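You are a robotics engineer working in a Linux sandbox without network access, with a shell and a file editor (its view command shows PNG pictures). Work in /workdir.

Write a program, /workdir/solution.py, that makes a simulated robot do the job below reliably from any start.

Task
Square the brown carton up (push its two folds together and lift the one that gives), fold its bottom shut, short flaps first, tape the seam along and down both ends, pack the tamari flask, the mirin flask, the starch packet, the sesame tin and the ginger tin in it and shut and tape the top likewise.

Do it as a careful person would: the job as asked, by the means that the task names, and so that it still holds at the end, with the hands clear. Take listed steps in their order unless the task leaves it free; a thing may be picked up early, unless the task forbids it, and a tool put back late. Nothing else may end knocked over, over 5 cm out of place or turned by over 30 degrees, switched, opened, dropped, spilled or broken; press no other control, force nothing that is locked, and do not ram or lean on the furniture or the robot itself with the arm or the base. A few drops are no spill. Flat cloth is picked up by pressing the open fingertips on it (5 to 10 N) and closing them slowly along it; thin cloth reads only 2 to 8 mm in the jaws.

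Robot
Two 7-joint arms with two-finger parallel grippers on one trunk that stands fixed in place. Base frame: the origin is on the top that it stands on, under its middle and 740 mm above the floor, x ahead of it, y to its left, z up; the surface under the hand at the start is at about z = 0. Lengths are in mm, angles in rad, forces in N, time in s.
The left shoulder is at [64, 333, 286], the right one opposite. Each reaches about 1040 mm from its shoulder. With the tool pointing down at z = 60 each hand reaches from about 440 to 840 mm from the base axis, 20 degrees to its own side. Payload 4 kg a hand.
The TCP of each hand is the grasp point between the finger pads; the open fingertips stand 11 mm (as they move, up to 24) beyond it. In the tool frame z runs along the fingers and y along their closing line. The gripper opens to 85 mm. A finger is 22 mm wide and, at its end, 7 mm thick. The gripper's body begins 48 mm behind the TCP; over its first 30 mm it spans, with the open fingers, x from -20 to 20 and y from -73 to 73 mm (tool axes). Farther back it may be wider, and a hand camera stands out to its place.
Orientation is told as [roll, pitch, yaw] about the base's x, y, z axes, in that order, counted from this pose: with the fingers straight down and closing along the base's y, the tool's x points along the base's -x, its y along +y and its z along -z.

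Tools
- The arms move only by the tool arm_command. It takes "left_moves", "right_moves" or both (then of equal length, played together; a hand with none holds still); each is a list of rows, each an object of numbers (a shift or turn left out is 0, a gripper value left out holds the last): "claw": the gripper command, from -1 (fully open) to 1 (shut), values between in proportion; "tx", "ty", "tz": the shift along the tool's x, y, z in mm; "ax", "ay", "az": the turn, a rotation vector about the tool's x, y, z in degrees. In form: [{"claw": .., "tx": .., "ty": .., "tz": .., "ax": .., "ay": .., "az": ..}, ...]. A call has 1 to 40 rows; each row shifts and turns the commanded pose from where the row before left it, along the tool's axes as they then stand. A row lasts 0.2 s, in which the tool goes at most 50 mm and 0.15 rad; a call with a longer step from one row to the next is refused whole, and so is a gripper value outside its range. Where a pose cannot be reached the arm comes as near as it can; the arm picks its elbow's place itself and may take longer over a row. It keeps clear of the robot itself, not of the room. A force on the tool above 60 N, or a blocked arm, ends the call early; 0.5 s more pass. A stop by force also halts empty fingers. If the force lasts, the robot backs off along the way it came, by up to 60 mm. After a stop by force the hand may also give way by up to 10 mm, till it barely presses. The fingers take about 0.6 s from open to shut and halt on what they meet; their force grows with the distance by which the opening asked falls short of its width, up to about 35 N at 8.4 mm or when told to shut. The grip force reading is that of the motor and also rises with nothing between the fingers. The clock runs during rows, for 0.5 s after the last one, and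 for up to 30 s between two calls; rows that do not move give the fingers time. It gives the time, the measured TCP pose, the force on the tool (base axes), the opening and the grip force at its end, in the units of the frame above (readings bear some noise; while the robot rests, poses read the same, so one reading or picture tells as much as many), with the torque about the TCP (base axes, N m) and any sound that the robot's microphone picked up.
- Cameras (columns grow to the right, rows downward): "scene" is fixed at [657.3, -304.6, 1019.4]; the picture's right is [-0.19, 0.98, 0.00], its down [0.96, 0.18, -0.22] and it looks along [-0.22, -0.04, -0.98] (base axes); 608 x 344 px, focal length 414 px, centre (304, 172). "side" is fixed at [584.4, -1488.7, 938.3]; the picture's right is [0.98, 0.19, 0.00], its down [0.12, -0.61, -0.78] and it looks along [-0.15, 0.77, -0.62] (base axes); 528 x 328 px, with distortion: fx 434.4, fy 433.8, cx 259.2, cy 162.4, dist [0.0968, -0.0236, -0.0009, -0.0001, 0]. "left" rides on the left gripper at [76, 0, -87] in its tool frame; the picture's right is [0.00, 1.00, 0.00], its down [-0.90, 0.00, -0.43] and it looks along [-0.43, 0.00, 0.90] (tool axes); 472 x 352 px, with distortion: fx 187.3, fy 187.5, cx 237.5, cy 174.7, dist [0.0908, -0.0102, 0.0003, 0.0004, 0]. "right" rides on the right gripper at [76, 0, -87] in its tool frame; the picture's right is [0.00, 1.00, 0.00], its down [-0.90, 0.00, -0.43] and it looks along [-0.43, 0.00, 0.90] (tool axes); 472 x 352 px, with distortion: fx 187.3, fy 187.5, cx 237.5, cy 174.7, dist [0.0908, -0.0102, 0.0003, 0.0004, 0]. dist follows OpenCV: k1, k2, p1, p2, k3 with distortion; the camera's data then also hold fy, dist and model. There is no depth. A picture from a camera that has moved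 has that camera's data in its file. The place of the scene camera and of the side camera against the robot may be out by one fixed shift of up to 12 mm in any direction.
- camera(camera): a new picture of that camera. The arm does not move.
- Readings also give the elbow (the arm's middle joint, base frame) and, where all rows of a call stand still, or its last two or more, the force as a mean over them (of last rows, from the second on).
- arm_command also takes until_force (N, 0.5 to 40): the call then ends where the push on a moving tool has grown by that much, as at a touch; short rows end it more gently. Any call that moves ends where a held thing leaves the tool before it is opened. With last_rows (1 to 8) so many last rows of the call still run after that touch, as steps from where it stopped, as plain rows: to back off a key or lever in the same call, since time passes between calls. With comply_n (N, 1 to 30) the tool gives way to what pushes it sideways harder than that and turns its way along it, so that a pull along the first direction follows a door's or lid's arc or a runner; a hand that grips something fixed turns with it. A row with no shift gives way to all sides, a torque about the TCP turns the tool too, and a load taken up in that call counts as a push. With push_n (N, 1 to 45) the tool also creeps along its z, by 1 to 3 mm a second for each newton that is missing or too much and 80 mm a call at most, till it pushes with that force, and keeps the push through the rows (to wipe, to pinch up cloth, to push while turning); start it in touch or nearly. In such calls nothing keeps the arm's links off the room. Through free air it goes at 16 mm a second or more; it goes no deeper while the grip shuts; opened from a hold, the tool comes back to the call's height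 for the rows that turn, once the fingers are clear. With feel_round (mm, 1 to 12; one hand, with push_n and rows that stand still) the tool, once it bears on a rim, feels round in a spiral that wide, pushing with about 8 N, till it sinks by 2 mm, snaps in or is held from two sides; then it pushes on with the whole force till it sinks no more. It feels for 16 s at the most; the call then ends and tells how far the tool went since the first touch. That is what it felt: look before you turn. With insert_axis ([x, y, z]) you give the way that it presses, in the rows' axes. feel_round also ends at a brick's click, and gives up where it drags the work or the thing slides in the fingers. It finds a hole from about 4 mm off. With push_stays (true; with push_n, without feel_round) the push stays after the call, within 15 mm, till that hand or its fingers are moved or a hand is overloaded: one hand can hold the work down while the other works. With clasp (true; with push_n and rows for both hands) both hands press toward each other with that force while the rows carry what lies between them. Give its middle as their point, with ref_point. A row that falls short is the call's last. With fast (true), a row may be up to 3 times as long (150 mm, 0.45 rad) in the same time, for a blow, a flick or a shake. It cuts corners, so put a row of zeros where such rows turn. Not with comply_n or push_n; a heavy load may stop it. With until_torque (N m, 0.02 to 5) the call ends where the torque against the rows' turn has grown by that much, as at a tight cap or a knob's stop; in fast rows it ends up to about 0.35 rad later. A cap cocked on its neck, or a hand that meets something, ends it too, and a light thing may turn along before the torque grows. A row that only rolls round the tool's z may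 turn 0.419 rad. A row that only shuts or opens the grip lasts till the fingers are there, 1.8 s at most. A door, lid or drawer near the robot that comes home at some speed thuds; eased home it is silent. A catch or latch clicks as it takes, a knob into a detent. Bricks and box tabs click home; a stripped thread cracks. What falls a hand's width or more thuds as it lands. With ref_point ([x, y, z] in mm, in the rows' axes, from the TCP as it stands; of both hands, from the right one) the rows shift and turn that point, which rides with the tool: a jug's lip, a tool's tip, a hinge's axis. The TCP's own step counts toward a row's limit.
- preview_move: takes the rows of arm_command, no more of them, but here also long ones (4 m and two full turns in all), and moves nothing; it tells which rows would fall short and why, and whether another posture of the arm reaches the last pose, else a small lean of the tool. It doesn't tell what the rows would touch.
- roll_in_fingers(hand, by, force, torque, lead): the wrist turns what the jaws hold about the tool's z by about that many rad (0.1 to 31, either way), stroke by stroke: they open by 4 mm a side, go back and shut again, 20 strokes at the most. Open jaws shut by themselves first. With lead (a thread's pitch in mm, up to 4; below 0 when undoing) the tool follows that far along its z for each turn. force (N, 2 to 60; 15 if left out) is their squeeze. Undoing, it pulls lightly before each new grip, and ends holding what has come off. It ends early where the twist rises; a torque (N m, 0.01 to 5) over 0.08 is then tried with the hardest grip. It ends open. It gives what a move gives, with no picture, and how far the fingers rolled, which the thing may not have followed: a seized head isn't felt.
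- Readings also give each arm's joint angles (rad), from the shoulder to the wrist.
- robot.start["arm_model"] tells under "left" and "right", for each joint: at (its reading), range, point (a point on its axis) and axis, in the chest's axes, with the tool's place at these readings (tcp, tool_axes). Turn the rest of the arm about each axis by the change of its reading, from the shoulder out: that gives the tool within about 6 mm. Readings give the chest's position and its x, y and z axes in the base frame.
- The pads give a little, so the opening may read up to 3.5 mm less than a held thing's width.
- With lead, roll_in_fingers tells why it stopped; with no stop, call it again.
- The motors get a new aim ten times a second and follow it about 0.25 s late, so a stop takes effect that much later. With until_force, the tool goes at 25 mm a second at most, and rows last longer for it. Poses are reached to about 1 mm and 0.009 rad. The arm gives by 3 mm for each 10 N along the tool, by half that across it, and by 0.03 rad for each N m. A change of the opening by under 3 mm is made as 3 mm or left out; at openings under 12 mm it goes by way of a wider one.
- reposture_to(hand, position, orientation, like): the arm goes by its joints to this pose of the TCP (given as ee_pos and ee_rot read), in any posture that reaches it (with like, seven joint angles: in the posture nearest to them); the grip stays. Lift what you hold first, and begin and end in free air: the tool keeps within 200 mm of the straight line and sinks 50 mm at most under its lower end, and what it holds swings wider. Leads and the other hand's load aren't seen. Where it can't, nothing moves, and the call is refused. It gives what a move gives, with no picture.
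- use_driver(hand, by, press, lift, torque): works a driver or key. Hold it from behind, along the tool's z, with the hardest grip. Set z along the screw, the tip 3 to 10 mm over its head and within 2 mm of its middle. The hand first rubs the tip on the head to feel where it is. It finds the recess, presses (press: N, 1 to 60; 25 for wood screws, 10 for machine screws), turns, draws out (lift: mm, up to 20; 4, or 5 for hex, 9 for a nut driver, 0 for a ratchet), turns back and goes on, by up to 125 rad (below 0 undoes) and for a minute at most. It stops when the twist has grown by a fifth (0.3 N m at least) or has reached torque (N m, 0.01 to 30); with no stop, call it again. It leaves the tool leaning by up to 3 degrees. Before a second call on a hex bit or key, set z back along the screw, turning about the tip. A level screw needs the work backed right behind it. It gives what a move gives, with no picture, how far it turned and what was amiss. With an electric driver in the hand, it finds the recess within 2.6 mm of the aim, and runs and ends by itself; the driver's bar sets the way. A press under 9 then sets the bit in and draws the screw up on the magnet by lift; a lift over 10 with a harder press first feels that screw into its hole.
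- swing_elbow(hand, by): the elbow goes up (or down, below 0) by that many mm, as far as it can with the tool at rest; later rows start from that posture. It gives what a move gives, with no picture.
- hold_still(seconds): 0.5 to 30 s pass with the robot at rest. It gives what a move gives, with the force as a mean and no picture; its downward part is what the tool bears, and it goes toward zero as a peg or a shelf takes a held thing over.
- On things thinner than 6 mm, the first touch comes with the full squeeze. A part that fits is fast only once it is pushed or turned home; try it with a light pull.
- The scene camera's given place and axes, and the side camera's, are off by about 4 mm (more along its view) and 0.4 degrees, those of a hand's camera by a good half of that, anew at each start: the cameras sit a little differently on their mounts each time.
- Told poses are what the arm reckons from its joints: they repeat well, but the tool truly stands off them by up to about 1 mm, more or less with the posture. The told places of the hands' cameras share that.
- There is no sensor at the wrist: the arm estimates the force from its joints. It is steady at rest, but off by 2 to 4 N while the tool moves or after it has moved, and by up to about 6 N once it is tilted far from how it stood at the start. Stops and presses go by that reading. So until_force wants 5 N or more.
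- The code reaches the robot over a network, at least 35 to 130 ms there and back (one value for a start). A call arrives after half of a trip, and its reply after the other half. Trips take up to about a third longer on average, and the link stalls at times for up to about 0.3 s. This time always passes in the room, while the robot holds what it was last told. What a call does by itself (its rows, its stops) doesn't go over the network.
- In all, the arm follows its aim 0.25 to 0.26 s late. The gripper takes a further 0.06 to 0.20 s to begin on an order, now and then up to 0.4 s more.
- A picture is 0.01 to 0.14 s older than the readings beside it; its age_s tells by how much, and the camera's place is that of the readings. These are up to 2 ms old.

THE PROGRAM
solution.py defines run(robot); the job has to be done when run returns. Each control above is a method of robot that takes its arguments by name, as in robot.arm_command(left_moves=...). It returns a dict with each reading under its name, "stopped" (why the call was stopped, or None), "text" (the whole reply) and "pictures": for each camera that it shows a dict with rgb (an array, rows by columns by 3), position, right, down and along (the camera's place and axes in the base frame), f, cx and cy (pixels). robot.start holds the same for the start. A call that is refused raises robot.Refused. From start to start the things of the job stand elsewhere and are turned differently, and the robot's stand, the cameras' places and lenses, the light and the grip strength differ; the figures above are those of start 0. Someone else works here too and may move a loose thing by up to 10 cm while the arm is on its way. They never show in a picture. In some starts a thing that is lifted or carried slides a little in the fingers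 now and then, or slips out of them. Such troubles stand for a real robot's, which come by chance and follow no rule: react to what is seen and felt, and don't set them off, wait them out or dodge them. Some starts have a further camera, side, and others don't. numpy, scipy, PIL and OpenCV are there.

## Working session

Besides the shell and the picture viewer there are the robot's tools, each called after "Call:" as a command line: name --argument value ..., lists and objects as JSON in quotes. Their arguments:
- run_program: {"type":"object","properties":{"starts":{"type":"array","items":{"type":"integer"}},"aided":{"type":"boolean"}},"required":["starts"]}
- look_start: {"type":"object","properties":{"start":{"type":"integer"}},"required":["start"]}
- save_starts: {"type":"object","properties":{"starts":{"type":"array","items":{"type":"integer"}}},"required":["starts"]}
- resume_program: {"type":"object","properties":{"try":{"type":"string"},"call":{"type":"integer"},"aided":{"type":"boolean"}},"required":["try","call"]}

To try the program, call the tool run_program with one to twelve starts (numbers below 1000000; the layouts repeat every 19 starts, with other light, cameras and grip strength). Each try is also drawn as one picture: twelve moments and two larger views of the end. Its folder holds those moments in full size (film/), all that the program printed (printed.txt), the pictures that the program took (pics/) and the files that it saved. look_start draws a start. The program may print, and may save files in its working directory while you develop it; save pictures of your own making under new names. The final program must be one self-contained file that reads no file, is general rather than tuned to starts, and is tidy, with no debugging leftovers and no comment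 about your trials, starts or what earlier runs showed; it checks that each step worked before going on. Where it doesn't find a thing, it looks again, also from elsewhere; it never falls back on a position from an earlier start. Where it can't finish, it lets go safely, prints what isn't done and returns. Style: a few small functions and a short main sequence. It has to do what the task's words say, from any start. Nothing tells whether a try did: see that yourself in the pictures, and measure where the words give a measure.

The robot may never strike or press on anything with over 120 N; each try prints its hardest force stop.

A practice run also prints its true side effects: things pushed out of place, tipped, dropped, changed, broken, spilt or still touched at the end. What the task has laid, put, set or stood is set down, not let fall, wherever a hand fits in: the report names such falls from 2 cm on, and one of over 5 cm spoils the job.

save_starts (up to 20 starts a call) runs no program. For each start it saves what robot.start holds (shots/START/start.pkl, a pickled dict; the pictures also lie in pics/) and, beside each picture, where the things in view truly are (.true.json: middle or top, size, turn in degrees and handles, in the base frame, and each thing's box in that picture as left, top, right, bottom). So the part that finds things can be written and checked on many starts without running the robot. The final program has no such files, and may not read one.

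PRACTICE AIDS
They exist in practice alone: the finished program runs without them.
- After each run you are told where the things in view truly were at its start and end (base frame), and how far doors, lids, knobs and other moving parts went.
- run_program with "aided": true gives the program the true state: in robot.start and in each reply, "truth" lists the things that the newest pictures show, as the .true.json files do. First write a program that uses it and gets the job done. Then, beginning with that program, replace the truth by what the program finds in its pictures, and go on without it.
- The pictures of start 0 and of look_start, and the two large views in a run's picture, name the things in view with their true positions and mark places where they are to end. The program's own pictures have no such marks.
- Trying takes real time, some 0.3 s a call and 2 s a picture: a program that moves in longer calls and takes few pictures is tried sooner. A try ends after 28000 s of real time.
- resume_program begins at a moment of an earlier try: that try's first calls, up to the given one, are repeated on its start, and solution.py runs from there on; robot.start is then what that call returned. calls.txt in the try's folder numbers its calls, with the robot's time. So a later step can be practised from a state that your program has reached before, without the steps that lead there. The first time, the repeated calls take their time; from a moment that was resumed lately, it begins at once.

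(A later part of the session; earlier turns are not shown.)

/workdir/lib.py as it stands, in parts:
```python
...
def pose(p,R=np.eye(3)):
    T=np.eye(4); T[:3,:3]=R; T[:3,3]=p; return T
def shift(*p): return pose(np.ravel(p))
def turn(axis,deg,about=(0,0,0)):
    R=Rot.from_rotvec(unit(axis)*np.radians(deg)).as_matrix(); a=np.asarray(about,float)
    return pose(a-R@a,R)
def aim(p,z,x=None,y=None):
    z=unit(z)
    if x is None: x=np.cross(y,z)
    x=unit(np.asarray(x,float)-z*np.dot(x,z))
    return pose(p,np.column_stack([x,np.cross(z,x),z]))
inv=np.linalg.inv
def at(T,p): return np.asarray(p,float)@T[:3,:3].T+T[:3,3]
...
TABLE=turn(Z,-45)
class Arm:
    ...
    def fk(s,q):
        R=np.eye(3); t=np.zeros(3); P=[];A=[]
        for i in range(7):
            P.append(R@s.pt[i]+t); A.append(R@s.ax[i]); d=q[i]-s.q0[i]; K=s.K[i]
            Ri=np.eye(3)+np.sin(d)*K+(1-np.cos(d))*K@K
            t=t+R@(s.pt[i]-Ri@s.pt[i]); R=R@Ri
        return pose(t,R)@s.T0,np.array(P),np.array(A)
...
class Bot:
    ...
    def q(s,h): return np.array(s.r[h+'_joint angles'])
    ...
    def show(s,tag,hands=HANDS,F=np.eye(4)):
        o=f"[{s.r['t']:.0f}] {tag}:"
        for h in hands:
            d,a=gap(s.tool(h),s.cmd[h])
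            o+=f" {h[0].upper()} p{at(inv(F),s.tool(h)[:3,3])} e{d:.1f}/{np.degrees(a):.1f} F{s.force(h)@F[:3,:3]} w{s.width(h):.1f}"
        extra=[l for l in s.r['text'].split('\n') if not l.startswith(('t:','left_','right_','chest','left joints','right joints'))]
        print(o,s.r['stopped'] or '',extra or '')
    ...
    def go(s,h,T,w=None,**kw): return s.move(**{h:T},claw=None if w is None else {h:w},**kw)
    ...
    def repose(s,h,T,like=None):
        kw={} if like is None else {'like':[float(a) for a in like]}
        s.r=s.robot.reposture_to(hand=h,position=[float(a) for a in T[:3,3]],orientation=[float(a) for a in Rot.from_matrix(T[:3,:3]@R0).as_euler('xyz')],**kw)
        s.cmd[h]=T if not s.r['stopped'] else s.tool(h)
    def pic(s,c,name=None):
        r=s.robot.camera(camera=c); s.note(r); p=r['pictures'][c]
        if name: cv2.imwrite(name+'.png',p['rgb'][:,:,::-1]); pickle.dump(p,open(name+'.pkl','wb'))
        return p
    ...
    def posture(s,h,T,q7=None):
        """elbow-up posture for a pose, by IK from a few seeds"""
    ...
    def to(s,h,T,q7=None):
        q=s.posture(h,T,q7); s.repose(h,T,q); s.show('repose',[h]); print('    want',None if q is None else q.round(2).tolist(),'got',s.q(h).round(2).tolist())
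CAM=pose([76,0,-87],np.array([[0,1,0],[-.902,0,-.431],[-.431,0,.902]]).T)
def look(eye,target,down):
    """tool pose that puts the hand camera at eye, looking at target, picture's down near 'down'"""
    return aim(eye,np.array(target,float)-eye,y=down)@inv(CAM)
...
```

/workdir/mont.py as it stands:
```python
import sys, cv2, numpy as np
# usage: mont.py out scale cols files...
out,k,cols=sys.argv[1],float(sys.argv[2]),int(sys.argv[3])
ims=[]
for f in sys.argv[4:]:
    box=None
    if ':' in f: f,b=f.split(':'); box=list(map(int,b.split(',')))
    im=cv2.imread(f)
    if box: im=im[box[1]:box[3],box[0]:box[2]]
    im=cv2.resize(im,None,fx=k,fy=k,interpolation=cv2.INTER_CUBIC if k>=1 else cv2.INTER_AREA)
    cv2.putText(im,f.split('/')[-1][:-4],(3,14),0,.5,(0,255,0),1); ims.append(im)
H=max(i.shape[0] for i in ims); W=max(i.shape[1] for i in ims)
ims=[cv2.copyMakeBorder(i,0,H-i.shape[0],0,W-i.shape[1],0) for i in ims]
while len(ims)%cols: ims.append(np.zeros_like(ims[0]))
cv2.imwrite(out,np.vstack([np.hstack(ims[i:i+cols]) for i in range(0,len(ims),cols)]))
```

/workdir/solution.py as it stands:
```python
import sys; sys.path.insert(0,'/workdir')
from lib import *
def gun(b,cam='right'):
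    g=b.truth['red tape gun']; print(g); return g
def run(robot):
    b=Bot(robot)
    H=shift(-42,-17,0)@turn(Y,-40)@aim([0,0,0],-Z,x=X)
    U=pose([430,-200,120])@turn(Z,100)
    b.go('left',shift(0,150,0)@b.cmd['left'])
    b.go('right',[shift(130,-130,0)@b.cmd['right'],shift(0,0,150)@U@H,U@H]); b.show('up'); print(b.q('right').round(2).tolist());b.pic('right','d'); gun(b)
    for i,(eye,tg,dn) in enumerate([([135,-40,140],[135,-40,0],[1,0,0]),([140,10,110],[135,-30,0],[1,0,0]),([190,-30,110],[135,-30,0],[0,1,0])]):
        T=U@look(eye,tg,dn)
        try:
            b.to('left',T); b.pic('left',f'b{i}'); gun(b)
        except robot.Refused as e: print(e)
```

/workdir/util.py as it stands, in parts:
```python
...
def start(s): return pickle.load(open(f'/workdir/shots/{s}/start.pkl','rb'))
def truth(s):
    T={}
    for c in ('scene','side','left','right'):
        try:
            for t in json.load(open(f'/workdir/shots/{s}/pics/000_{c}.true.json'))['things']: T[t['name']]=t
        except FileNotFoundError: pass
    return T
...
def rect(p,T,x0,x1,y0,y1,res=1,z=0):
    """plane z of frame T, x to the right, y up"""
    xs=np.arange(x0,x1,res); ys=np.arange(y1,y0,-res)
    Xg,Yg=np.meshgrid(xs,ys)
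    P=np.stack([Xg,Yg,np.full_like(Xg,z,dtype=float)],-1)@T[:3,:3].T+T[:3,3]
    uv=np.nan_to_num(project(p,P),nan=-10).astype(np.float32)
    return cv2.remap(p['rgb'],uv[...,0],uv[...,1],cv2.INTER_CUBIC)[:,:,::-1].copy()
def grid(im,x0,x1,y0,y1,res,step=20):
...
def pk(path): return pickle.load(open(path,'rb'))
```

Call:
resume_program --try "014_start1" --call 10 --aided true

```text
start 1: the program crashed; ended at 24 s after 2 calls; force stops 0; side effects: tape gun is still touched; picture: runs/015_start1/film.png
truly, at the start (base frame, mm): brown carton middle [427.0, -583.0, 2.0], turned -30.0 degrees; tamari flask middle [279.0, -423.0, 17.0], turned 156.0 degrees; brown carton inside top [406.0, -619.0, 74.0], turned -30.0 degrees; mirin flask middle [372.0, -335.0, 17.0], turned 154.0 degrees; starch packet middle [532.0, -375.0, 18.0], turned -147.0 degrees; sesame tin middle [458.0, -278.0, 19.0], turned -152.0 degrees; ginger tin middle [243.0, -510.0, 20.0], turned 68.0 degrees; brown carton left bottom flap middle [361.0, -636.0, 8.0], turned to 0.0 degrees (shut 90.0, open 0.0); brown carton left wall middle [402.0, -568.0, 8.0], turned to 2.0 degrees (shut 90.0, open 0.0); brown carton front bottom flap middle [385.0, -655.0, 2.0], turned to 0.0 degrees (shut 90.0, open 0.0); brown carton back bottom flap middle [505.0, -726.0, 11.0], turned to 0.0 degrees (shut 90.0, open 0.0); brown carton back wall middle [548.0, -654.0, 11.0], turned to 178.0 degrees (shut 90.0, open 0.0); brown carton left top flap middle [442.0, -499.0, 8.0], turned to 0.0 degrees (shut 90.0, open 0.0); brown carton front top flap middle [470.0, -511.0, 2.0], turned to 0.0 degrees (shut 90.0, open 0.0); brown carton back top flap middle [591.0, -582.0, 11.0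], turned to 0.0 degrees (shut 90.0, open 0.0); red tape gun middle [701.0, -727.0, 29.0], turned 45.0 degrees
truly, at the end (base frame, mm): brown carton middle [427.0, -583.0, 2.0], turned -30.0 degrees; tamari flask middle [279.0, -423.0, 17.0], turned 156.0 degrees; brown carton inside top [406.0, -619.0, 74.0], turned -30.0 degrees; mirin flask middle [372.0, -335.0, 17.0], turned 154.0 degrees; starch packet middle [532.0, -375.0, 18.0], turned -147.0 degrees; sesame tin middle [458.0, -278.0, 19.0], turned -152.0 degrees; ginger tin middle [243.0, -510.0, 20.0], turned 68.0 degrees; red tape gun middle [683.0, -766.0, 244.0], turned 33.0 degrees; brown carton back bottom flap middle [505.0, -726.0, 11.0], turned to 0.0 degrees (shut 90.0, open 0.0); brown carton back wall middle [548.0, -654.0, 11.0], turned to 178.0 degrees (shut 90.0, open 0.0); chicken chunk middle [840.0, -921.0, 20.0], turned 135.0 degrees; brown carton back top flap middle [591.0, -582.0, 11.0], turned to 0.0 degrees (shut 90.0, open 0.0); chicken chunk middle [891.0, -870.0, 20.0], turned -163.0 degrees; chicken chunk middle [891.0, -972.0, 20.0], turned -178.0 degrees; chicken chunk middle [942.0, -921.0, 20.0], turned -116.0 degrees; meat board middle [916.0, -946.0, 4.0], turned -45.0 degrees
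truly, parts that move: brown carton left bottom flap turns from 90 (shut) to 0 (open) degrees: 0 at the start, 0 to 0 on the way, 0 at the end; brown carton left wall turns from 90 (shut) to 0 (open) degrees: 2 at the start, 2 to 2 on the way, 2 at the end; brown carton front bottom flap turns from 90 (shut) to 0 (open) degrees: 0 at the start, 0 to 0 on the way, 0 at the end; brown carton back bottom flap turns from 90 (shut) to 0 (open) degrees: 0 at the start, 0 to 0 on the way, 0 at the end; brown carton back wall turns from 90 (shut) to 0 (open) degrees: 178 at the start, 178 to 178 on the way, 178 at the end; brown carton left top flap turns from 90 (shut) to 0 (open) degrees: 0 at the start, 0 to 0 on the way, 0 at the end; brown carton front top flap turns from 90 (shut) to 0 (open) degrees: 0 at the start, 0 to 0 on the way, 0 at the end; brown carton back top flap turns from 90 (shut) to 0 (open) degrees: 0 at the start, 0 to 0 on the way, 0 at the end
[24] SHORT: L p[372.3  96.2 337.5] e0.3/0.0 F[-0.9 -0.6  1.1] w85.1 R p[ 657.1 -803.3  279.6] e0.0/0.0 F[ 0.   0.5 -5. ] w22.0  ['right hand out of reach, approached as far as the arm can: row 4 (row 4: joint 4 at its end (1 is at the shoulder); short by 14.0 mm and 0.0 rad)']
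[[-0.66, 1.15, 0.15, 0.02, -0.11, 1.68, 1.46]]
Traceback (most recent call last):
  File "solution.py", line 10, in run
    b.go('right',[shift(130,-130,0)@b.cmd['right'],shift(0,0,150)@U@H,U@H]); b.show('up'); print(b.q('right').round(2).tolist());b.pic('right','d'); gun(b)
    ~~~~^^^^^^^^^^^^^^^^^^^^^^^^^^^^^^^^^^^^^^^^^^^^^^^^^^^^^^^^^^^^^^^^^^^
  File "/workdir/lib.py", line 110, in go
    def go(s,h,T,w=None,**kw): return s.move(**{h:T},claw=None if w is None else {h:w},**kw)
                                      ~~~~~~^^^^^^^^^^^^^^^^^^^^^^^^^^^^^^^^^^^^^^^^^^^^^^^^
  File "/workdir/lib.py", line 108, in move
    s.show('SHORT'); print([s.q(h).round(2).tolist() for h in seq]); raise RuntimeError('short')
                                                                     ^^^^^^^^^^^^^^^^^^^^^^^^^^^
RuntimeError: short
```

```bash
cd /workdir; sed -i "s/\[shift(130,-130,0)@b.cmd\['right'\],shift/[shift/" solution.py
```

```text
(no output)
```

Call:
resume_program --try "014_start1" --call 10 --aided true

```text
start 1: the program ran to its end; ended at 38 s after 9 calls; force stops 0; side effects: tape gun is still touched; picture: runs/016_start1/film.png
truly, at the start (base frame, mm): brown carton middle [427.0, -583.0, 2.0], turned -30.0 degrees; tamari flask middle [279.0, -423.0, 17.0], turned 156.0 degrees; brown carton inside top [406.0, -619.0, 74.0], turned -30.0 degrees; mirin flask middle [372.0, -335.0, 17.0], turned 154.0 degrees; starch packet middle [532.0, -375.0, 18.0], turned -147.0 degrees; sesame tin middle [458.0, -278.0, 19.0], turned -152.0 degrees; ginger tin middle [243.0, -510.0, 20.0], turned 68.0 degrees; brown carton left bottom flap middle [361.0, -636.0, 8.0], turned to 0.0 degrees (shut 90.0, open 0.0); brown carton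 left wall middle [402.0, -568.0, 8.0], turned to 2.0 degrees (shut 90.0, open 0.0); brown carton front bottom flap middle [385.0, -655.0, 2.0], turned to 0.0 degrees (shut 90.0, open 0.0); brown carton back bottom flap middle [505.0, -726.0, 11.0], turned to 0.0 degrees (shut 90.0, open 0.0); brown carton back wall middle [548.0, -654.0, 11.0], turned to 178.0 degrees (shut 90.0, open 0.0); brown carton left top flap middle [442.0, -499.0, 8.0], turned to 0.0 degrees (shut 90.0, open 0.0); brown carton front top flap middle [470.0, -511.0, 2.0], turned to 0.0 degrees (shut 90.0, open 0.0); brown carton back top flap middle [591.0, -582.0, 11.0], turned to 0.0 degrees (shut 90.0, open 0.0); red tape gun middle [701.0, -727.0, 29.0], turned 45.0 degrees
truly, at the end (base frame, mm): tamari flask middle [279.0, -423.0, 17.0], turned 156.0 degrees; brown carton inside top [406.0, -619.0, 74.0], turned -30.0 degrees; mirin flask middle [372.0, -335.0, 17.0], turned 154.0 degrees; starch packet middle [532.0, -375.0, 18.0], turned -147.0 degrees; sesame tin middle [458.0, -278.0, 19.0], turned -152.0 degrees; ginger tin middle [243.0, -510.0, 20.0], turned 68.0 degrees; red tape gun middle [435.0, -192.0, 125.0], turned 98.0 degrees; carton leaflet middle [691.0, -279.0, 133.0], turned -49.0 degrees; brown carton left top flap middle [442.0, -499.0, 8.0], turned to 0.0 degrees (shut 90.0, open 0.0); brown carton front top flap middle [470.0, -511.0, 2.0], turned to 0.0 degrees (shut 90.0, open 0.0); brown carton left wall middle [402.0, -568.0, 8.0], turned to 2.0 degrees (shut 90.0, open 0.0); brown carton back top flap middle [591.0, -582.0, 11.0], turned to 0.0 degrees (shut 90.0, open 0.0); brown carton right top flap middle [615.0, -600.0, 4.0], turned to -0.0 degrees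 (shut 90.0, open 0.0); brown carton left bottom flap middle [361.0, -636.0, 8.0], turned to 0.0 degrees (shut 90.0, open 0.0); brown carton back wall middle [548.0, -654.0, 11.0], turned to 178.0 degrees (shut 90.0, open 0.0); brown carton front bottom flap middle [385.0, -655.0, 2.0], turned to 0.0 degrees (shut 90.0, open 0.0)
truly, parts that move: brown carton left bottom flap turns from 90 (shut) to 0 (open) degrees: 0 at the start, 0 to 0 on the way, 0 at the end; brown carton left wall turns from 90 (shut) to 0 (open) degrees: 2 at the start, 2 to 2 on the way, 2 at the end; brown carton front bottom flap turns from 90 (shut) to 0 (open) degrees: 0 at the start, 0 to 0 on the way, 0 at the end; brown carton back bottom flap turns from 90 (shut) to 0 (open) degrees: 0 at the start, 0 to 0 on the way, 0 at the end; brown carton back wall turns from 90 (shut) to 0 (open) degrees: 178 at the start, 178 to 178 on the way, 178 at the end; brown carton left top flap turns from 90 (shut) to 0 (open) degrees: 0 at the start, 0 to 0 on the way, 0 at the end; brown carton front top flap turns from 90 (shut) to 0 (open) degrees: 0 at the start, 0 to 0 on the way, 0 at the end; brown carton back top flap turns from 90 (shut) to 0 (open) degrees: 0 at the start, 0 to 0 on the way, 0 at the end
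[25] up: L p[372.3  96.1 337.5] e0.3/0.1 F[-1.1 -0.8  0.9] w85.1 R p[ 455.5 -238.4  120.6] e1.6/0.7 F[ 1.  -1.3 -3.8] w22.0  
[-0.64, 0.77, -0.61, 1.85, -0.33, 0.87, 2.12]
{'name': 'red tape gun', 'centre': [428.0, -187.0, 124.0], 'size': [307.0, 125.0, 58.0], 'yaw': 100.0, 'tilt': 1, 'foot_top_z': [93.0, 156.0], 'handles': [[462.0, -276.0, 123.0]]}
[29] repose: L p[440.7 -29.4 148.3] e0.4/0.2 F[-1.4 -2.9  0.9] w85.1  
    want [0.56, 0.51, -0.01, 1.86, -0.64, 0.55, 1.35] got [0.57, 0.51, 0.01, 1.86, -0.66, 0.56, 1.36]
{'name': 'red tape gun', 'centre': [429.0, -187.0, 124.0], 'size': [307.0, 125.0, 58.0], 'yaw': 100.0, 'tilt': 1, 'foot_top_z': [92.0, 157.0], 'handles': [[462.0, -276.0, 123.0]]}
[33] repose: L p[429.3 -31.5 124.6] e0.4/0.2 F[-0.1 -0.8 -0.8] w85.1  
    want [0.75, 0.48, 0.0, 2.17, 0.42, -0.11, 0.31] got [0.73, 0.48, -0.02, 2.16, 0.38, -0.1, 0.35]
{'name': 'red tape gun', 'centre': [429.0, -187.0, 124.0], 'size': [307.0, 125.0, 58.0], 'yaw': 100.0, 'tilt': 1, 'foot_top_z': [92.0, 157.0], 'handles': [[462.0, -276.0, 123.0]]}
[38] repose: L p[401.7 -60.  130.2] e3.6/0.1 F[-7.2  4.1  1.2] w84.4  
    want [1.02, 0.49, 0.04, 2.15, -1.17, -0.24, -0.04] got [1.03, 0.49, 0.05, 2.16, -1.16, -0.23, -0.06]
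{'name': 'red tape gun', 'centre': [435.0, -192.0, 125.0], 'size': [307.0, 125.0, 58.0], 'yaw': 98.0, 'tilt': 2, 'foot_top_z': [89.0, 161.0], 'handles': [[465.0, -282.0, 121.0]]}
```

```bash
cd /workdir; python -c "
from util import *
from lib import *
U=pose([429,-187,124])@turn(Z,100)
ims=[]
for n in ('b0','b1'):
    p=pk(f'runs/016_start1/{n}.pkl')
    ims.append(grid(rect(p,U,60,180,-90,30,.2,z=25),60,180,-90,30,.2,10))
ims.append(cv2.resize(cv2.imread('runs/016_start1/b2.png')[:300,90:390],(600,600),interpolation=cv2.INTER_CUBIC))
cv2.imwrite('v/c1.png',np.hstack(ims))
"
```

```text
(no output)
```

View /workdir/v/c1.png

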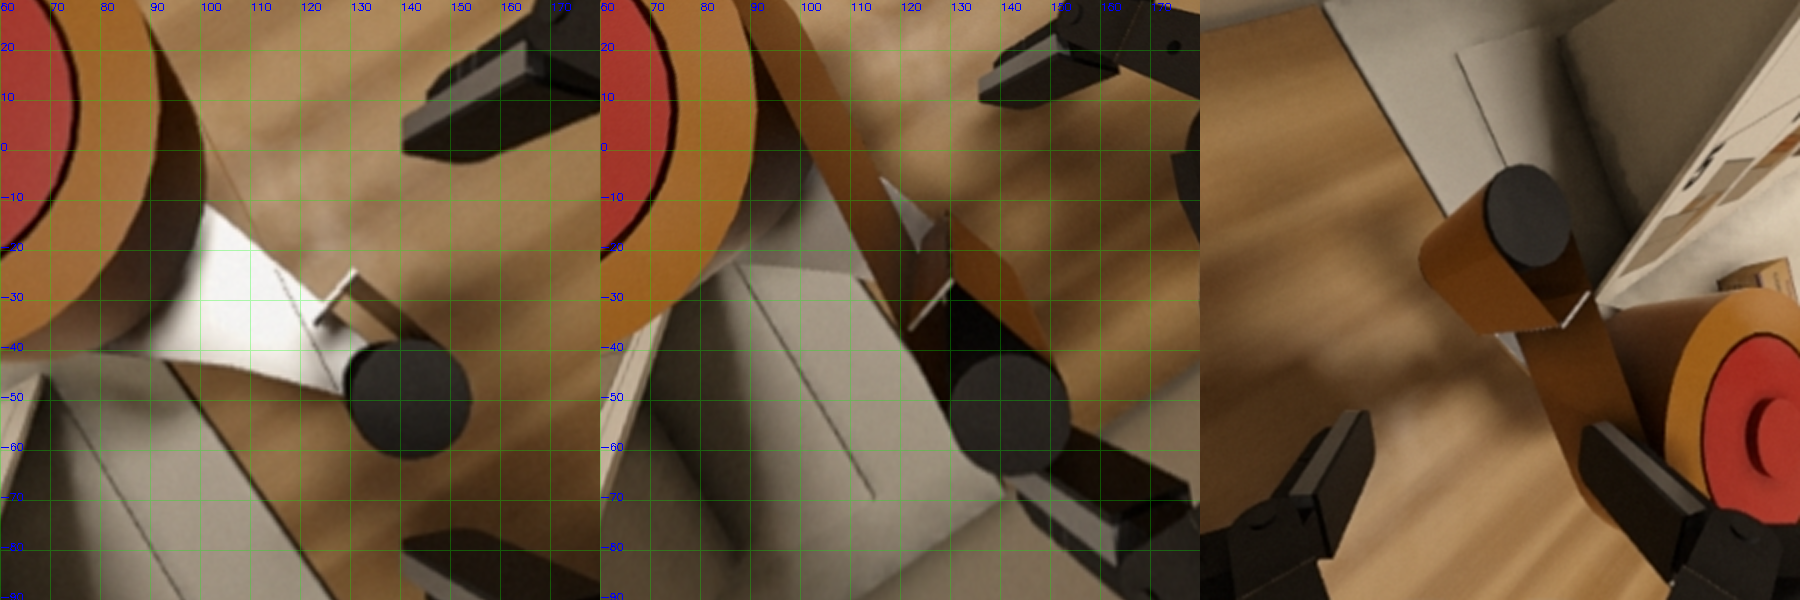

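```bash
cd /workdir; cat >> lib.py <<'E'
ROLLER=np.array([142.,-50.5,0])
def gun_at(F,x,z,alpha):
    """gun pose: roller centre at (x,0,z) of F, nose toward F's +x, handle raised by alpha"""
    return F@shift(x,0,z)@turn(Y,alpha)@aim([0,0,0],-Y,x=X)@shift(-ROLLER)
E
cat > solution.py <<'E'
import sys; sys.path.insert(0,'/workdir')
from lib import *
def run(robot):
    b=Bot(robot)
    H=shift(-42,-17,0)@turn(Y,-40)@aim([0,0,0],-Z,x=X)
    F=TABLE@shift(300,230,0)@turn(Z,90)
    def g(x,z,a,**kw): b.go('right',gun_at(F,x,z,a)@H,**kw)
    def st(tag):
        b.show(tag,['right'],F); b.pic('left',tag); t=b.truth['red tape gun']; print('   ',at(inv(F),t['centre']),at(inv(F)@b.cmd['right']@inv(H),[0,0,0]),t['yaw'],t['tilt'],[b.truth[n] for n in b.fresh if 'tape' in n and 'gun' not in n])
    b.to('left',F@look([80,200,170],[30,0,20],-Z))
    b.go('right',shift(-120,150,50)@b.cmd['right'])
    g(100,150,45); print(b.q('right').round(2).tolist())
    g(100,25,45,wait=3); st('a')
    for z in (14,10,6): g(100,z,45,step=3,wait=3); st(f'z{z}')
    for x in (90,70,30,-10): g(x,6,45,step=5,wait=3); st(f'x{x}')
    for z in (20,40,70): g(-10,z,45,step=5,wait=3); st(f'u{z}')
E
```

```text
(no output)
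```

Call:
resume_program --try "014_start1" --call 10 --aided true

```text
start 1: the program crashed; ended at 20 s after 1 calls; force stops 0; side effects: tape gun is still touched; picture: runs/017_start1/film.png
truly, at the start (base frame, mm): brown carton middle [427.0, -583.0, 2.0], turned -30.0 degrees; tamari flask middle [279.0, -423.0, 17.0], turned 156.0 degrees; brown carton inside top [406.0, -619.0, 74.0], turned -30.0 degrees; mirin flask middle [372.0, -335.0, 17.0], turned 154.0 degrees; starch packet middle [532.0, -375.0, 18.0], turned -147.0 degrees; sesame tin middle [458.0, -278.0, 19.0], turned -152.0 degrees; ginger tin middle [243.0, -510.0, 20.0], turned 68.0 degrees; brown carton left bottom flap middle [361.0, -636.0, 8.0], turned to 0.0 degrees (shut 90.0, open 0.0); brown carton left wall middle [402.0, -568.0, 8.0], turned to 2.0 degrees (shut 90.0, open 0.0); brown carton front bottom flap middle [385.0, -655.0, 2.0], turned to 0.0 degrees (shut 90.0, open 0.0); brown carton back bottom flap middle [505.0, -726.0, 11.0], turned to 0.0 degrees (shut 90.0, open 0.0); brown carton back wall middle [548.0, -654.0, 11.0], turned to 178.0 degrees (shut 90.0, open 0.0); brown carton left top flap middle [442.0, -499.0, 8.0], turned to 0.0 degrees (shut 90.0, open 0.0); brown carton front top flap middle [470.0, -511.0, 2.0], turned to 0.0 degrees (shut 90.0, open 0.0); brown carton back top flap middle [591.0, -582.0, 11.0], turned to 0.0 degrees (shut 90.0, open 0.0); red tape gun middle [701.0, -727.0, 29.0], turned 45.0 degrees
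truly, at the end (base frame, mm): brown carton middle [427.0, -583.0, 2.0], turned -30.0 degrees; tamari flask middle [279.0, -423.0, 17.0], turned 156.0 degrees; brown carton inside top [406.0, -619.0, 74.0], turned -30.0 degrees; mirin flask middle [372.0, -335.0, 17.0], turned 154.0 degrees; starch packet middle [532.0, -375.0, 18.0], turned -147.0 degrees; sesame tin middle [458.0, -278.0, 19.0], turned -152.0 degrees; ginger tin middle [243.0, -510.0, 20.0], turned 68.0 degrees; red tape gun middle [589.0, -671.0, 243.0], turned 33.0 degrees; brown carton back wall middle [548.0, -654.0, 11.0], turned to 178.0 degrees (shut 90.0, open 0.0); brown carton back bottom flap middle [505.0, -726.0, 11.0], turned to 0.0 degrees (shut 90.0, open 0.0); brown carton back top flap middle [591.0, -582.0, 11.0], turned to 0.0 degrees (shut 90.0, open 0.0); brown carton front bottom flap middle [385.0, -655.0, 2.0], turned to 0.0 degrees (shut 90.0, open 0.0); brown carton left wall middle [402.0, -568.0, 8.0], turned to 2.0 degrees (shut 90.0, open 0.0); brown carton left bottom flap middle [361.0, -636.0, 8.0], turned to 0.0 degrees (shut 90.0, open 0.0); brown carton front top flap middle [470.0, -511.0, 2.0], turned to 0.0 degrees (shut 90.0, open 0.0); brown carton left top flap middle [442.0, -499.0, 8.0], turned to 0.0 degrees (shut 90.0, open 0.0)
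truly, parts that move: brown carton left bottom flap turns from 90 (shut) to 0 (open) degrees: 0 at the start, 0 to 0 on the way, 0 at the end; brown carton left wall turns from 90 (shut) to 0 (open) degrees: 2 at the start, 2 to 2 on the way, 2 at the end; brown carton front bottom flap turns from 90 (shut) to 0 (open) degrees: 0 at the start, 0 to 0 on the way, 0 at the end; brown carton back bottom flap turns from 90 (shut) to 0 (open) degrees: 0 at the start, 0 to 0 on the way, 0 at the end; brown carton back wall turns from 90 (shut) to 0 (open) degrees: 178 at the start, 178 to 178 on the way, 178 at the end; brown carton left top flap turns from 90 (shut) to 0 (open) degrees: 0 at the start, 0 to 0 on the way, 0 at the end; brown carton front top flap turns from 90 (shut) to 0 (open) degrees: 0 at the start, 0 to 0 on the way, 0 at the end; brown carton back top flap turns from 90 (shut) to 0 (open) degrees: 0 at the start, 0 to 0 on the way, 0 at the end
Traceback (most recent call last):
  File "solution.py", line 10, in run
    b.to('left',F@look([80,200,170],[30,0,20],-Z))
    ~~~~^^^^^^^^^^^^^^^^^^^^^^^^^^^^^^^^^^^^^^^^^^
  File "/workdir/lib.py", line 136, in to
    q=s.posture(h,T,q7); s.repose(h,T,q); s.show('repose',[h]); print('    want',None if q is None else q.round(2).tolist(),'got',s.q(h).round(2).tolist())
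                         ~~~~~~~~^^^^^^^
  File "/workdir/lib.py", line 114, in repose
    s.r=s.robot.reposture_to(hand=h,position=[float(a) for a in T[:3,3]],orientation=[float(a) for a in Rot.from_matrix(T[:3,:3]@R0).as_euler('xyz')],**kw)
        ~~~~~~~~~~~~~~~~~~~~^^^^^^^^^^^^^^^^^^^^^^^^^^^^^^^^^^^^^^^^^^^^^^^^^^^^^^^^^^^^^^^^^^^^^^^^^^^^^^^^^^^^^^^^^^^^^^^^^^^^^^^^^^^^^^^^^^^^^^^^^^^^^^^
Refused: it found no way there; nothing moved
```

```bash
cd /workdir; cat >> lib.py <<'E'
def view(b,h,eye,target):
    """put the hand camera at eye, any roll"""
    best=None
    for r in range(0,360,30):
        T=aim(eye,np.array(target,float)-eye,y=[.01,.02,-1])@turn(Z,r)@inv(CAM)
        q=b.posture(h,T)
        if q is None: continue
        c=-T[2,2]*-1+max(0,q[3]-2)*3+max(0,abs(q[5])-1.6)*3+abs(q[6]-b.q(h)[6])*.1+abs(q[2])
        if best is None or c<best[0]: best=(c,T,q)
    if best is None: print('no view'); return False
    try: b.repose(h,best[1],best[2]); return True
    except b.robot.Refused as e: print('view refused',e,best[2].round(2).tolist()); return False
E
sed -i "s/b.to('left',F@look(\[80,200,170\],\[30,0,20\],-Z))/view(b,'left',at(F,[90,170,150]),at(F,[40,0,20]))/" solution.py
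```

```text
(no output)
```

Call:
resume_program --try "014_start1" --call 10 --aided true

```text
start 1: the program ran to its end; ended at 59 s after 25 calls; force stops 0; side effects: tape gun is still touched; pressed on wally- with the arm or base; picture: runs/018_start1/film.png
truly, at the start (base frame, mm): brown carton middle [427.0, -583.0, 2.0], turned -30.0 degrees; tamari flask middle [279.0, -423.0, 17.0], turned 156.0 degrees; brown carton inside top [406.0, -619.0, 74.0], turned -30.0 degrees; mirin flask middle [372.0, -335.0, 17.0], turned 154.0 degrees; starch packet middle [532.0, -375.0, 18.0], turned -147.0 degrees; sesame tin middle [458.0, -278.0, 19.0], turned -152.0 degrees; ginger tin middle [243.0, -510.0, 20.0], turned 68.0 degrees; brown carton left bottom flap middle [361.0, -636.0, 8.0], turned to 0.0 degrees (shut 90.0, open 0.0); brown carton left wall middle [402.0, -568.0, 8.0], turned to 2.0 degrees (shut 90.0, open 0.0); brown carton front bottom flap middle [385.0, -655.0, 2.0], turned to 0.0 degrees (shut 90.0, open 0.0); brown carton back bottom flap middle [505.0, -726.0, 11.0], turned to 0.0 degrees (shut 90.0, open 0.0); brown carton back wall middle [548.0, -654.0, 11.0], turned to 178.0 degrees (shut 90.0, open 0.0); brown carton left top flap middle [442.0, -499.0, 8.0], turned to 0.0 degrees (shut 90.0, open 0.0); brown carton front top flap middle [470.0, -511.0, 2.0], turned to 0.0 degrees (shut 90.0, open 0.0); brown carton back top flap middle [591.0, -582.0, 11.0], turned to 0.0 degrees (shut 90.0, open 0.0); red tape gun middle [701.0, -727.0, 29.0], turned 45.0 degrees
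truly, at the end (base frame, mm): tamari flask middle [279.0, -423.0, 17.0], turned 156.0 degrees; brown carton inside top [406.0, -619.0, 74.0], turned -30.0 degrees; mirin flask middle [372.0, -335.0, 17.0], turned 154.0 degrees; starch packet middle [532.0, -375.0, 18.0], turned -147.0 degrees; sesame tin middle [458.0, -278.0, 19.0], turned -152.0 degrees; ginger tin middle [243.0, -510.0, 20.0], turned 68.0 degrees; red tape gun middle [328.0, -119.0, 214.0], turned 4.0 degrees; carton leaflet middle [691.0, -279.0, 133.0], turned -49.0 degrees; brown carton left top flap middle [442.0, -499.0, 8.0], turned to 0.0 degrees (shut 90.0, open 0.0)
truly, parts that move: brown carton left bottom flap turns from 90 (shut) to 0 (open) degrees: 0 at the start, 0 to 0 on the way, 0 at the end; brown carton left wall turns from 90 (shut) to 0 (open) degrees: 2 at the start, 2 to 2 on the way, 2 at the end; brown carton front bottom flap turns from 90 (shut) to 0 (open) degrees: 0 at the start, 0 to 0 on the way, 0 at the end; brown carton back bottom flap turns from 90 (shut) to 0 (open) degrees: 0 at the start, 0 to 0 on the way, 0 at the end; brown carton back wall turns from 90 (shut) to 0 (open) degrees: 178 at the start, 178 to 178 on the way, 178 at the end; brown carton left top flap turns from 90 (shut) to 0 (open) degrees: 0 at the start, 0 to 0 on the way, 0 at the end; brown carton front top flap turns from 90 (shut) to 0 (open) degrees: 0 at the start, 0 to 0 on the way, 0 at the end; brown carton back top flap turns from 90 (shut) to 0 (open) degrees: 0 at the start, 0 to 0 on the way, 0 at the end
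of base, trunk or arm so far: 214 N', 'stops so far: 6', 'stopped in row 3 (left hand): the arm was blocked (upper arm on something outside); the commanded pose is now the measured one']
    [-48.3 -61.3 249. ] [-51.8 -53.8 250.4] 31.0 75 []
[44] x90: R p[-71.7 -36.6 240.3] e0.0/0.0 F[-7.  -0.1 -2.5] w22.0 stopped in row 10 (left hand): the arm was blocked (upper arm on something outside); the commanded pose is now the measured one ['the left upper arm leant on something, up to 248 N', 'hardest press of base, trunk or arm so far: 248 N', 'stops so far: 7', 'stopped in row 10 (left hand): the arm was blocked (upper arm on something outside); the commanded pose is now the measured one']
    [-33.4 -45.1 224. ] [-32.3 -32.9 218.4] 16.0 68 []
[46] x70: R p[-67.6 -21.7 223.7] e0.0/0.0 F[-1.1  0.6 -3.6] w22.0 stopped in row 7 (left hand): the arm was blocked (upper arm on something outside); the commanded pose is now the measured one ['the left upper arm leant on something, up to 66 N', 'hardest press of base, trunk or arm so far: 248 N', 'stops so far: 8', 'stopped in row 7 (left hand): the arm was blocked (upper arm on something outside); the commanded pose is now the measured one']
    [-33.4 -32.3 213. ] [-27.3 -17.9 203.3] 7.0 64 []
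[50] x30: R p[-76.2  -1.4 159.5] e1.5/0.5 F[ 0.4 -2.4 -3.3] w22.0  ['the left upper arm leant on something, up to 36 N', 'hardest press of base, trunk or arm so far: 248 N', 'stops so far: 8']
    [-42.6 -16.1 151. ] [-34.7  -0.  142.1] 4.0 68 []
[53] x-10: R p[-115.4   -1.4  159.4] e1.8/0.5 F[ 2.7 -1.4 -5. ] w22.0  ['the left upper arm leant on something, up to 17 N', 'hardest press of base, trunk or arm so far: 248 N', 'stops so far: 8']
    [-82.2 -16.1 151. ] [-74.7  -0.  142.1] 4.0 68 []
[55] u20: R p[-115.7   -1.5  173. ] e1.8/0.5 F[ 1.5 -2.6 -6.9] w22.0  ['the left upper arm leant on something, up to 18 N', 'hardest press of base, trunk or arm so far: 248 N', 'stops so far: 8']
    [-82.2 -16.1 164. ] [-74.7  -0.  156.1] 4.0 68 []
[57] u40: R p[-115.8   -1.9  193. ] e2.1/0.5 F[ 1.8 -2.5 -5.1] w22.0  ['the left upper arm leant on something, up to 18 N', 'hardest press of base, trunk or arm so far: 248 N', 'stops so far: 8']
    [-82.2 -16.1 184. ] [-74.7  -0.  176.1] 4.0 68 []
[59] u70: R p[-115.5   -1.7  223.3] e2.0/0.5 F[ 0.9 -1.6 -6.6] w22.0  ['the left upper arm leant on something, up to 18 N', 'hardest press of base, trunk or arm so far: 248 N', 'stops so far: 8']
    [-82.2 -16.1 214. ] [-74.7  -0.  206.1] 4.0 68 []
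```

```bash
cd /workdir; head -c 700 runs/018_start1/printed.txt; python mont.py v/c1.png 1.3 3 shots/{1,4,7,10,13,17}/pics/000_side.png
```

```text
[-0.3, 0.37, -0.26, 1.71, -0.58, 1.51, 0.11]
[35] a: R p[-83.8 -80.2 291.5] e0.0/0.0 F[-19.3  -4.3   7.4] w22.0 stopped in row 3 (left hand): the arm was blocked (upper arm on something outside); the commanded pose is now the measured one ['the left upper arm leant on something, up to 154 N', 'hardest press of base, trunk or arm so far: 196 N', 'stops so far: 3', 'stopped in row 3 (left hand): the arm was blocked (upper arm on something outside); the commanded pose is now the measured one']
    [-37.  -81.1 263. ] [-44.2 -76.7 269.9] 39.0 76 []
[37] z14: R p[-80.2 -70.3 278.7] e0.0/0.0 F[-17.   -2.7   4.9] w22.3 stopped in row 10 (left hand): the arm was blocked (upper arm on something outsi
```

View /workdir/v/c1.png

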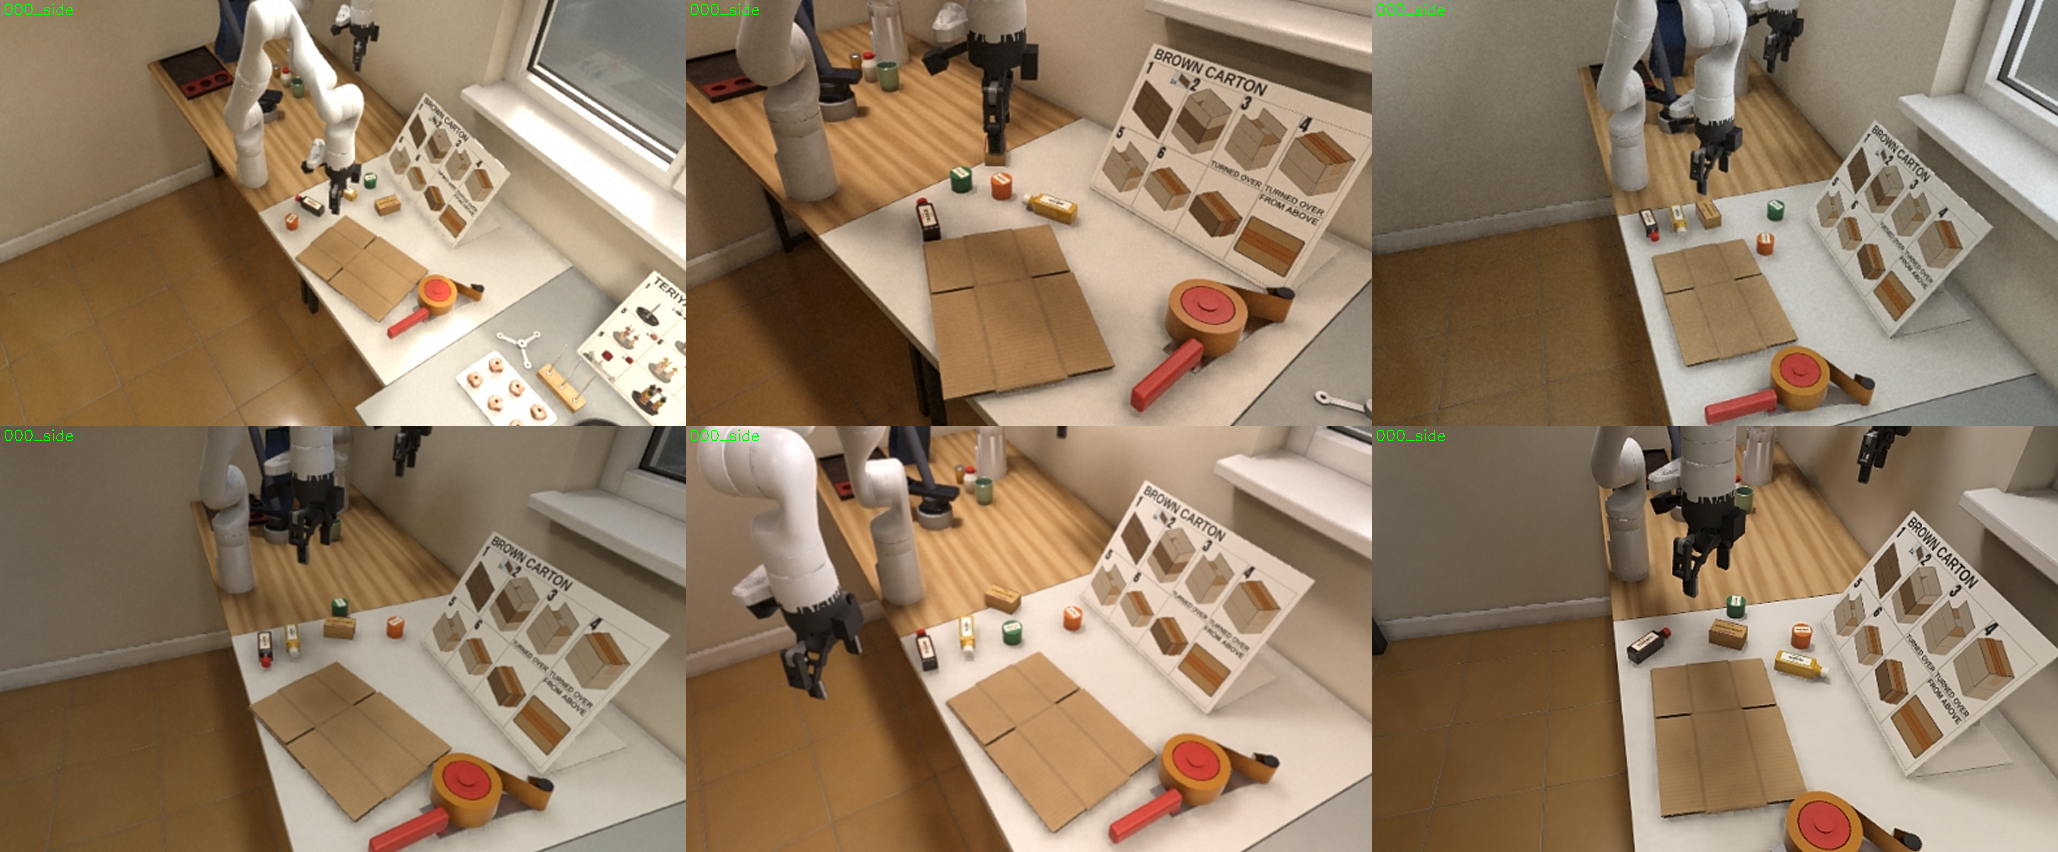

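```bash
cd /workdir; python mont.py v/c1.png 1.7 2 runs/014_start1/{d,f}.png shots/1/pics/000_left.png runs/014_start1/e.png; python -c "
from util import *
from lib import *
import json
for n in 'def':
    p=pk(f'runs/014_start1/{n}.pkl'); print(at(inv(TABLE),p['position']))
m=start(1)['arm_model']
for h in m: 
    A=Arm(m[h]); T,P,Ax=A.fk(np.zeros(7)); print(h); print(P); print(Ax); print(T)
"
```

```text
[467.   13.5 313.8]
[1580.  -690.8 1418.1]
[ 585.1   57.8 1084.1]
left
[[  60.   330.   157.7]
 [  60.   335.3  286. ]
 [  60.   341.8  496.4]
 [  60.   335.4  706.8]
 [  60.   329.   915.3]
 [  60.   328.8 1021.2]
 [  60.   328.7 1188.7]]
[[ 0.  0. -1.]
 [ 0.  1.  0.]
 [ 0. -0.  1.]
 [-0.  1. -0.]
 [-0.  0.  1.]
 [-0.  1.  0.]
 [-0. -0.  1.]]
[[  -1.    -0.    -0.    60. ]
 [   0.    -1.    -0.   328.7]
 [  -0.    -0.     1.  1330.7]
 [   0.     0.     0.     1. ]]
right
[[  60.  -330.   157.7]
 [  60.  -335.4  286. ]
 [  60.  -341.7  496.4]
 [  60.  -335.4  706.8]
 [  60.1 -329.   915.2]
 [  60.1 -328.8 1021.2]
 [  60.1 -328.6 1188.6]]
[[ 0.  0.  1.]
 [ 0.  1.  0.]
 [-0.  0. -1.]
 [ 0.  1.  0.]
 [-0. -0. -1.]
 [ 0.  1.  0.]
 [ 0. -0. -1.]]
[[  -1.    -0.    -0.    60.2]
 [   0.    -1.     0.  -328.6]
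 [  -0.     0.     1.  1330.7]
 [   0.     0.     0.     1. ]]
```

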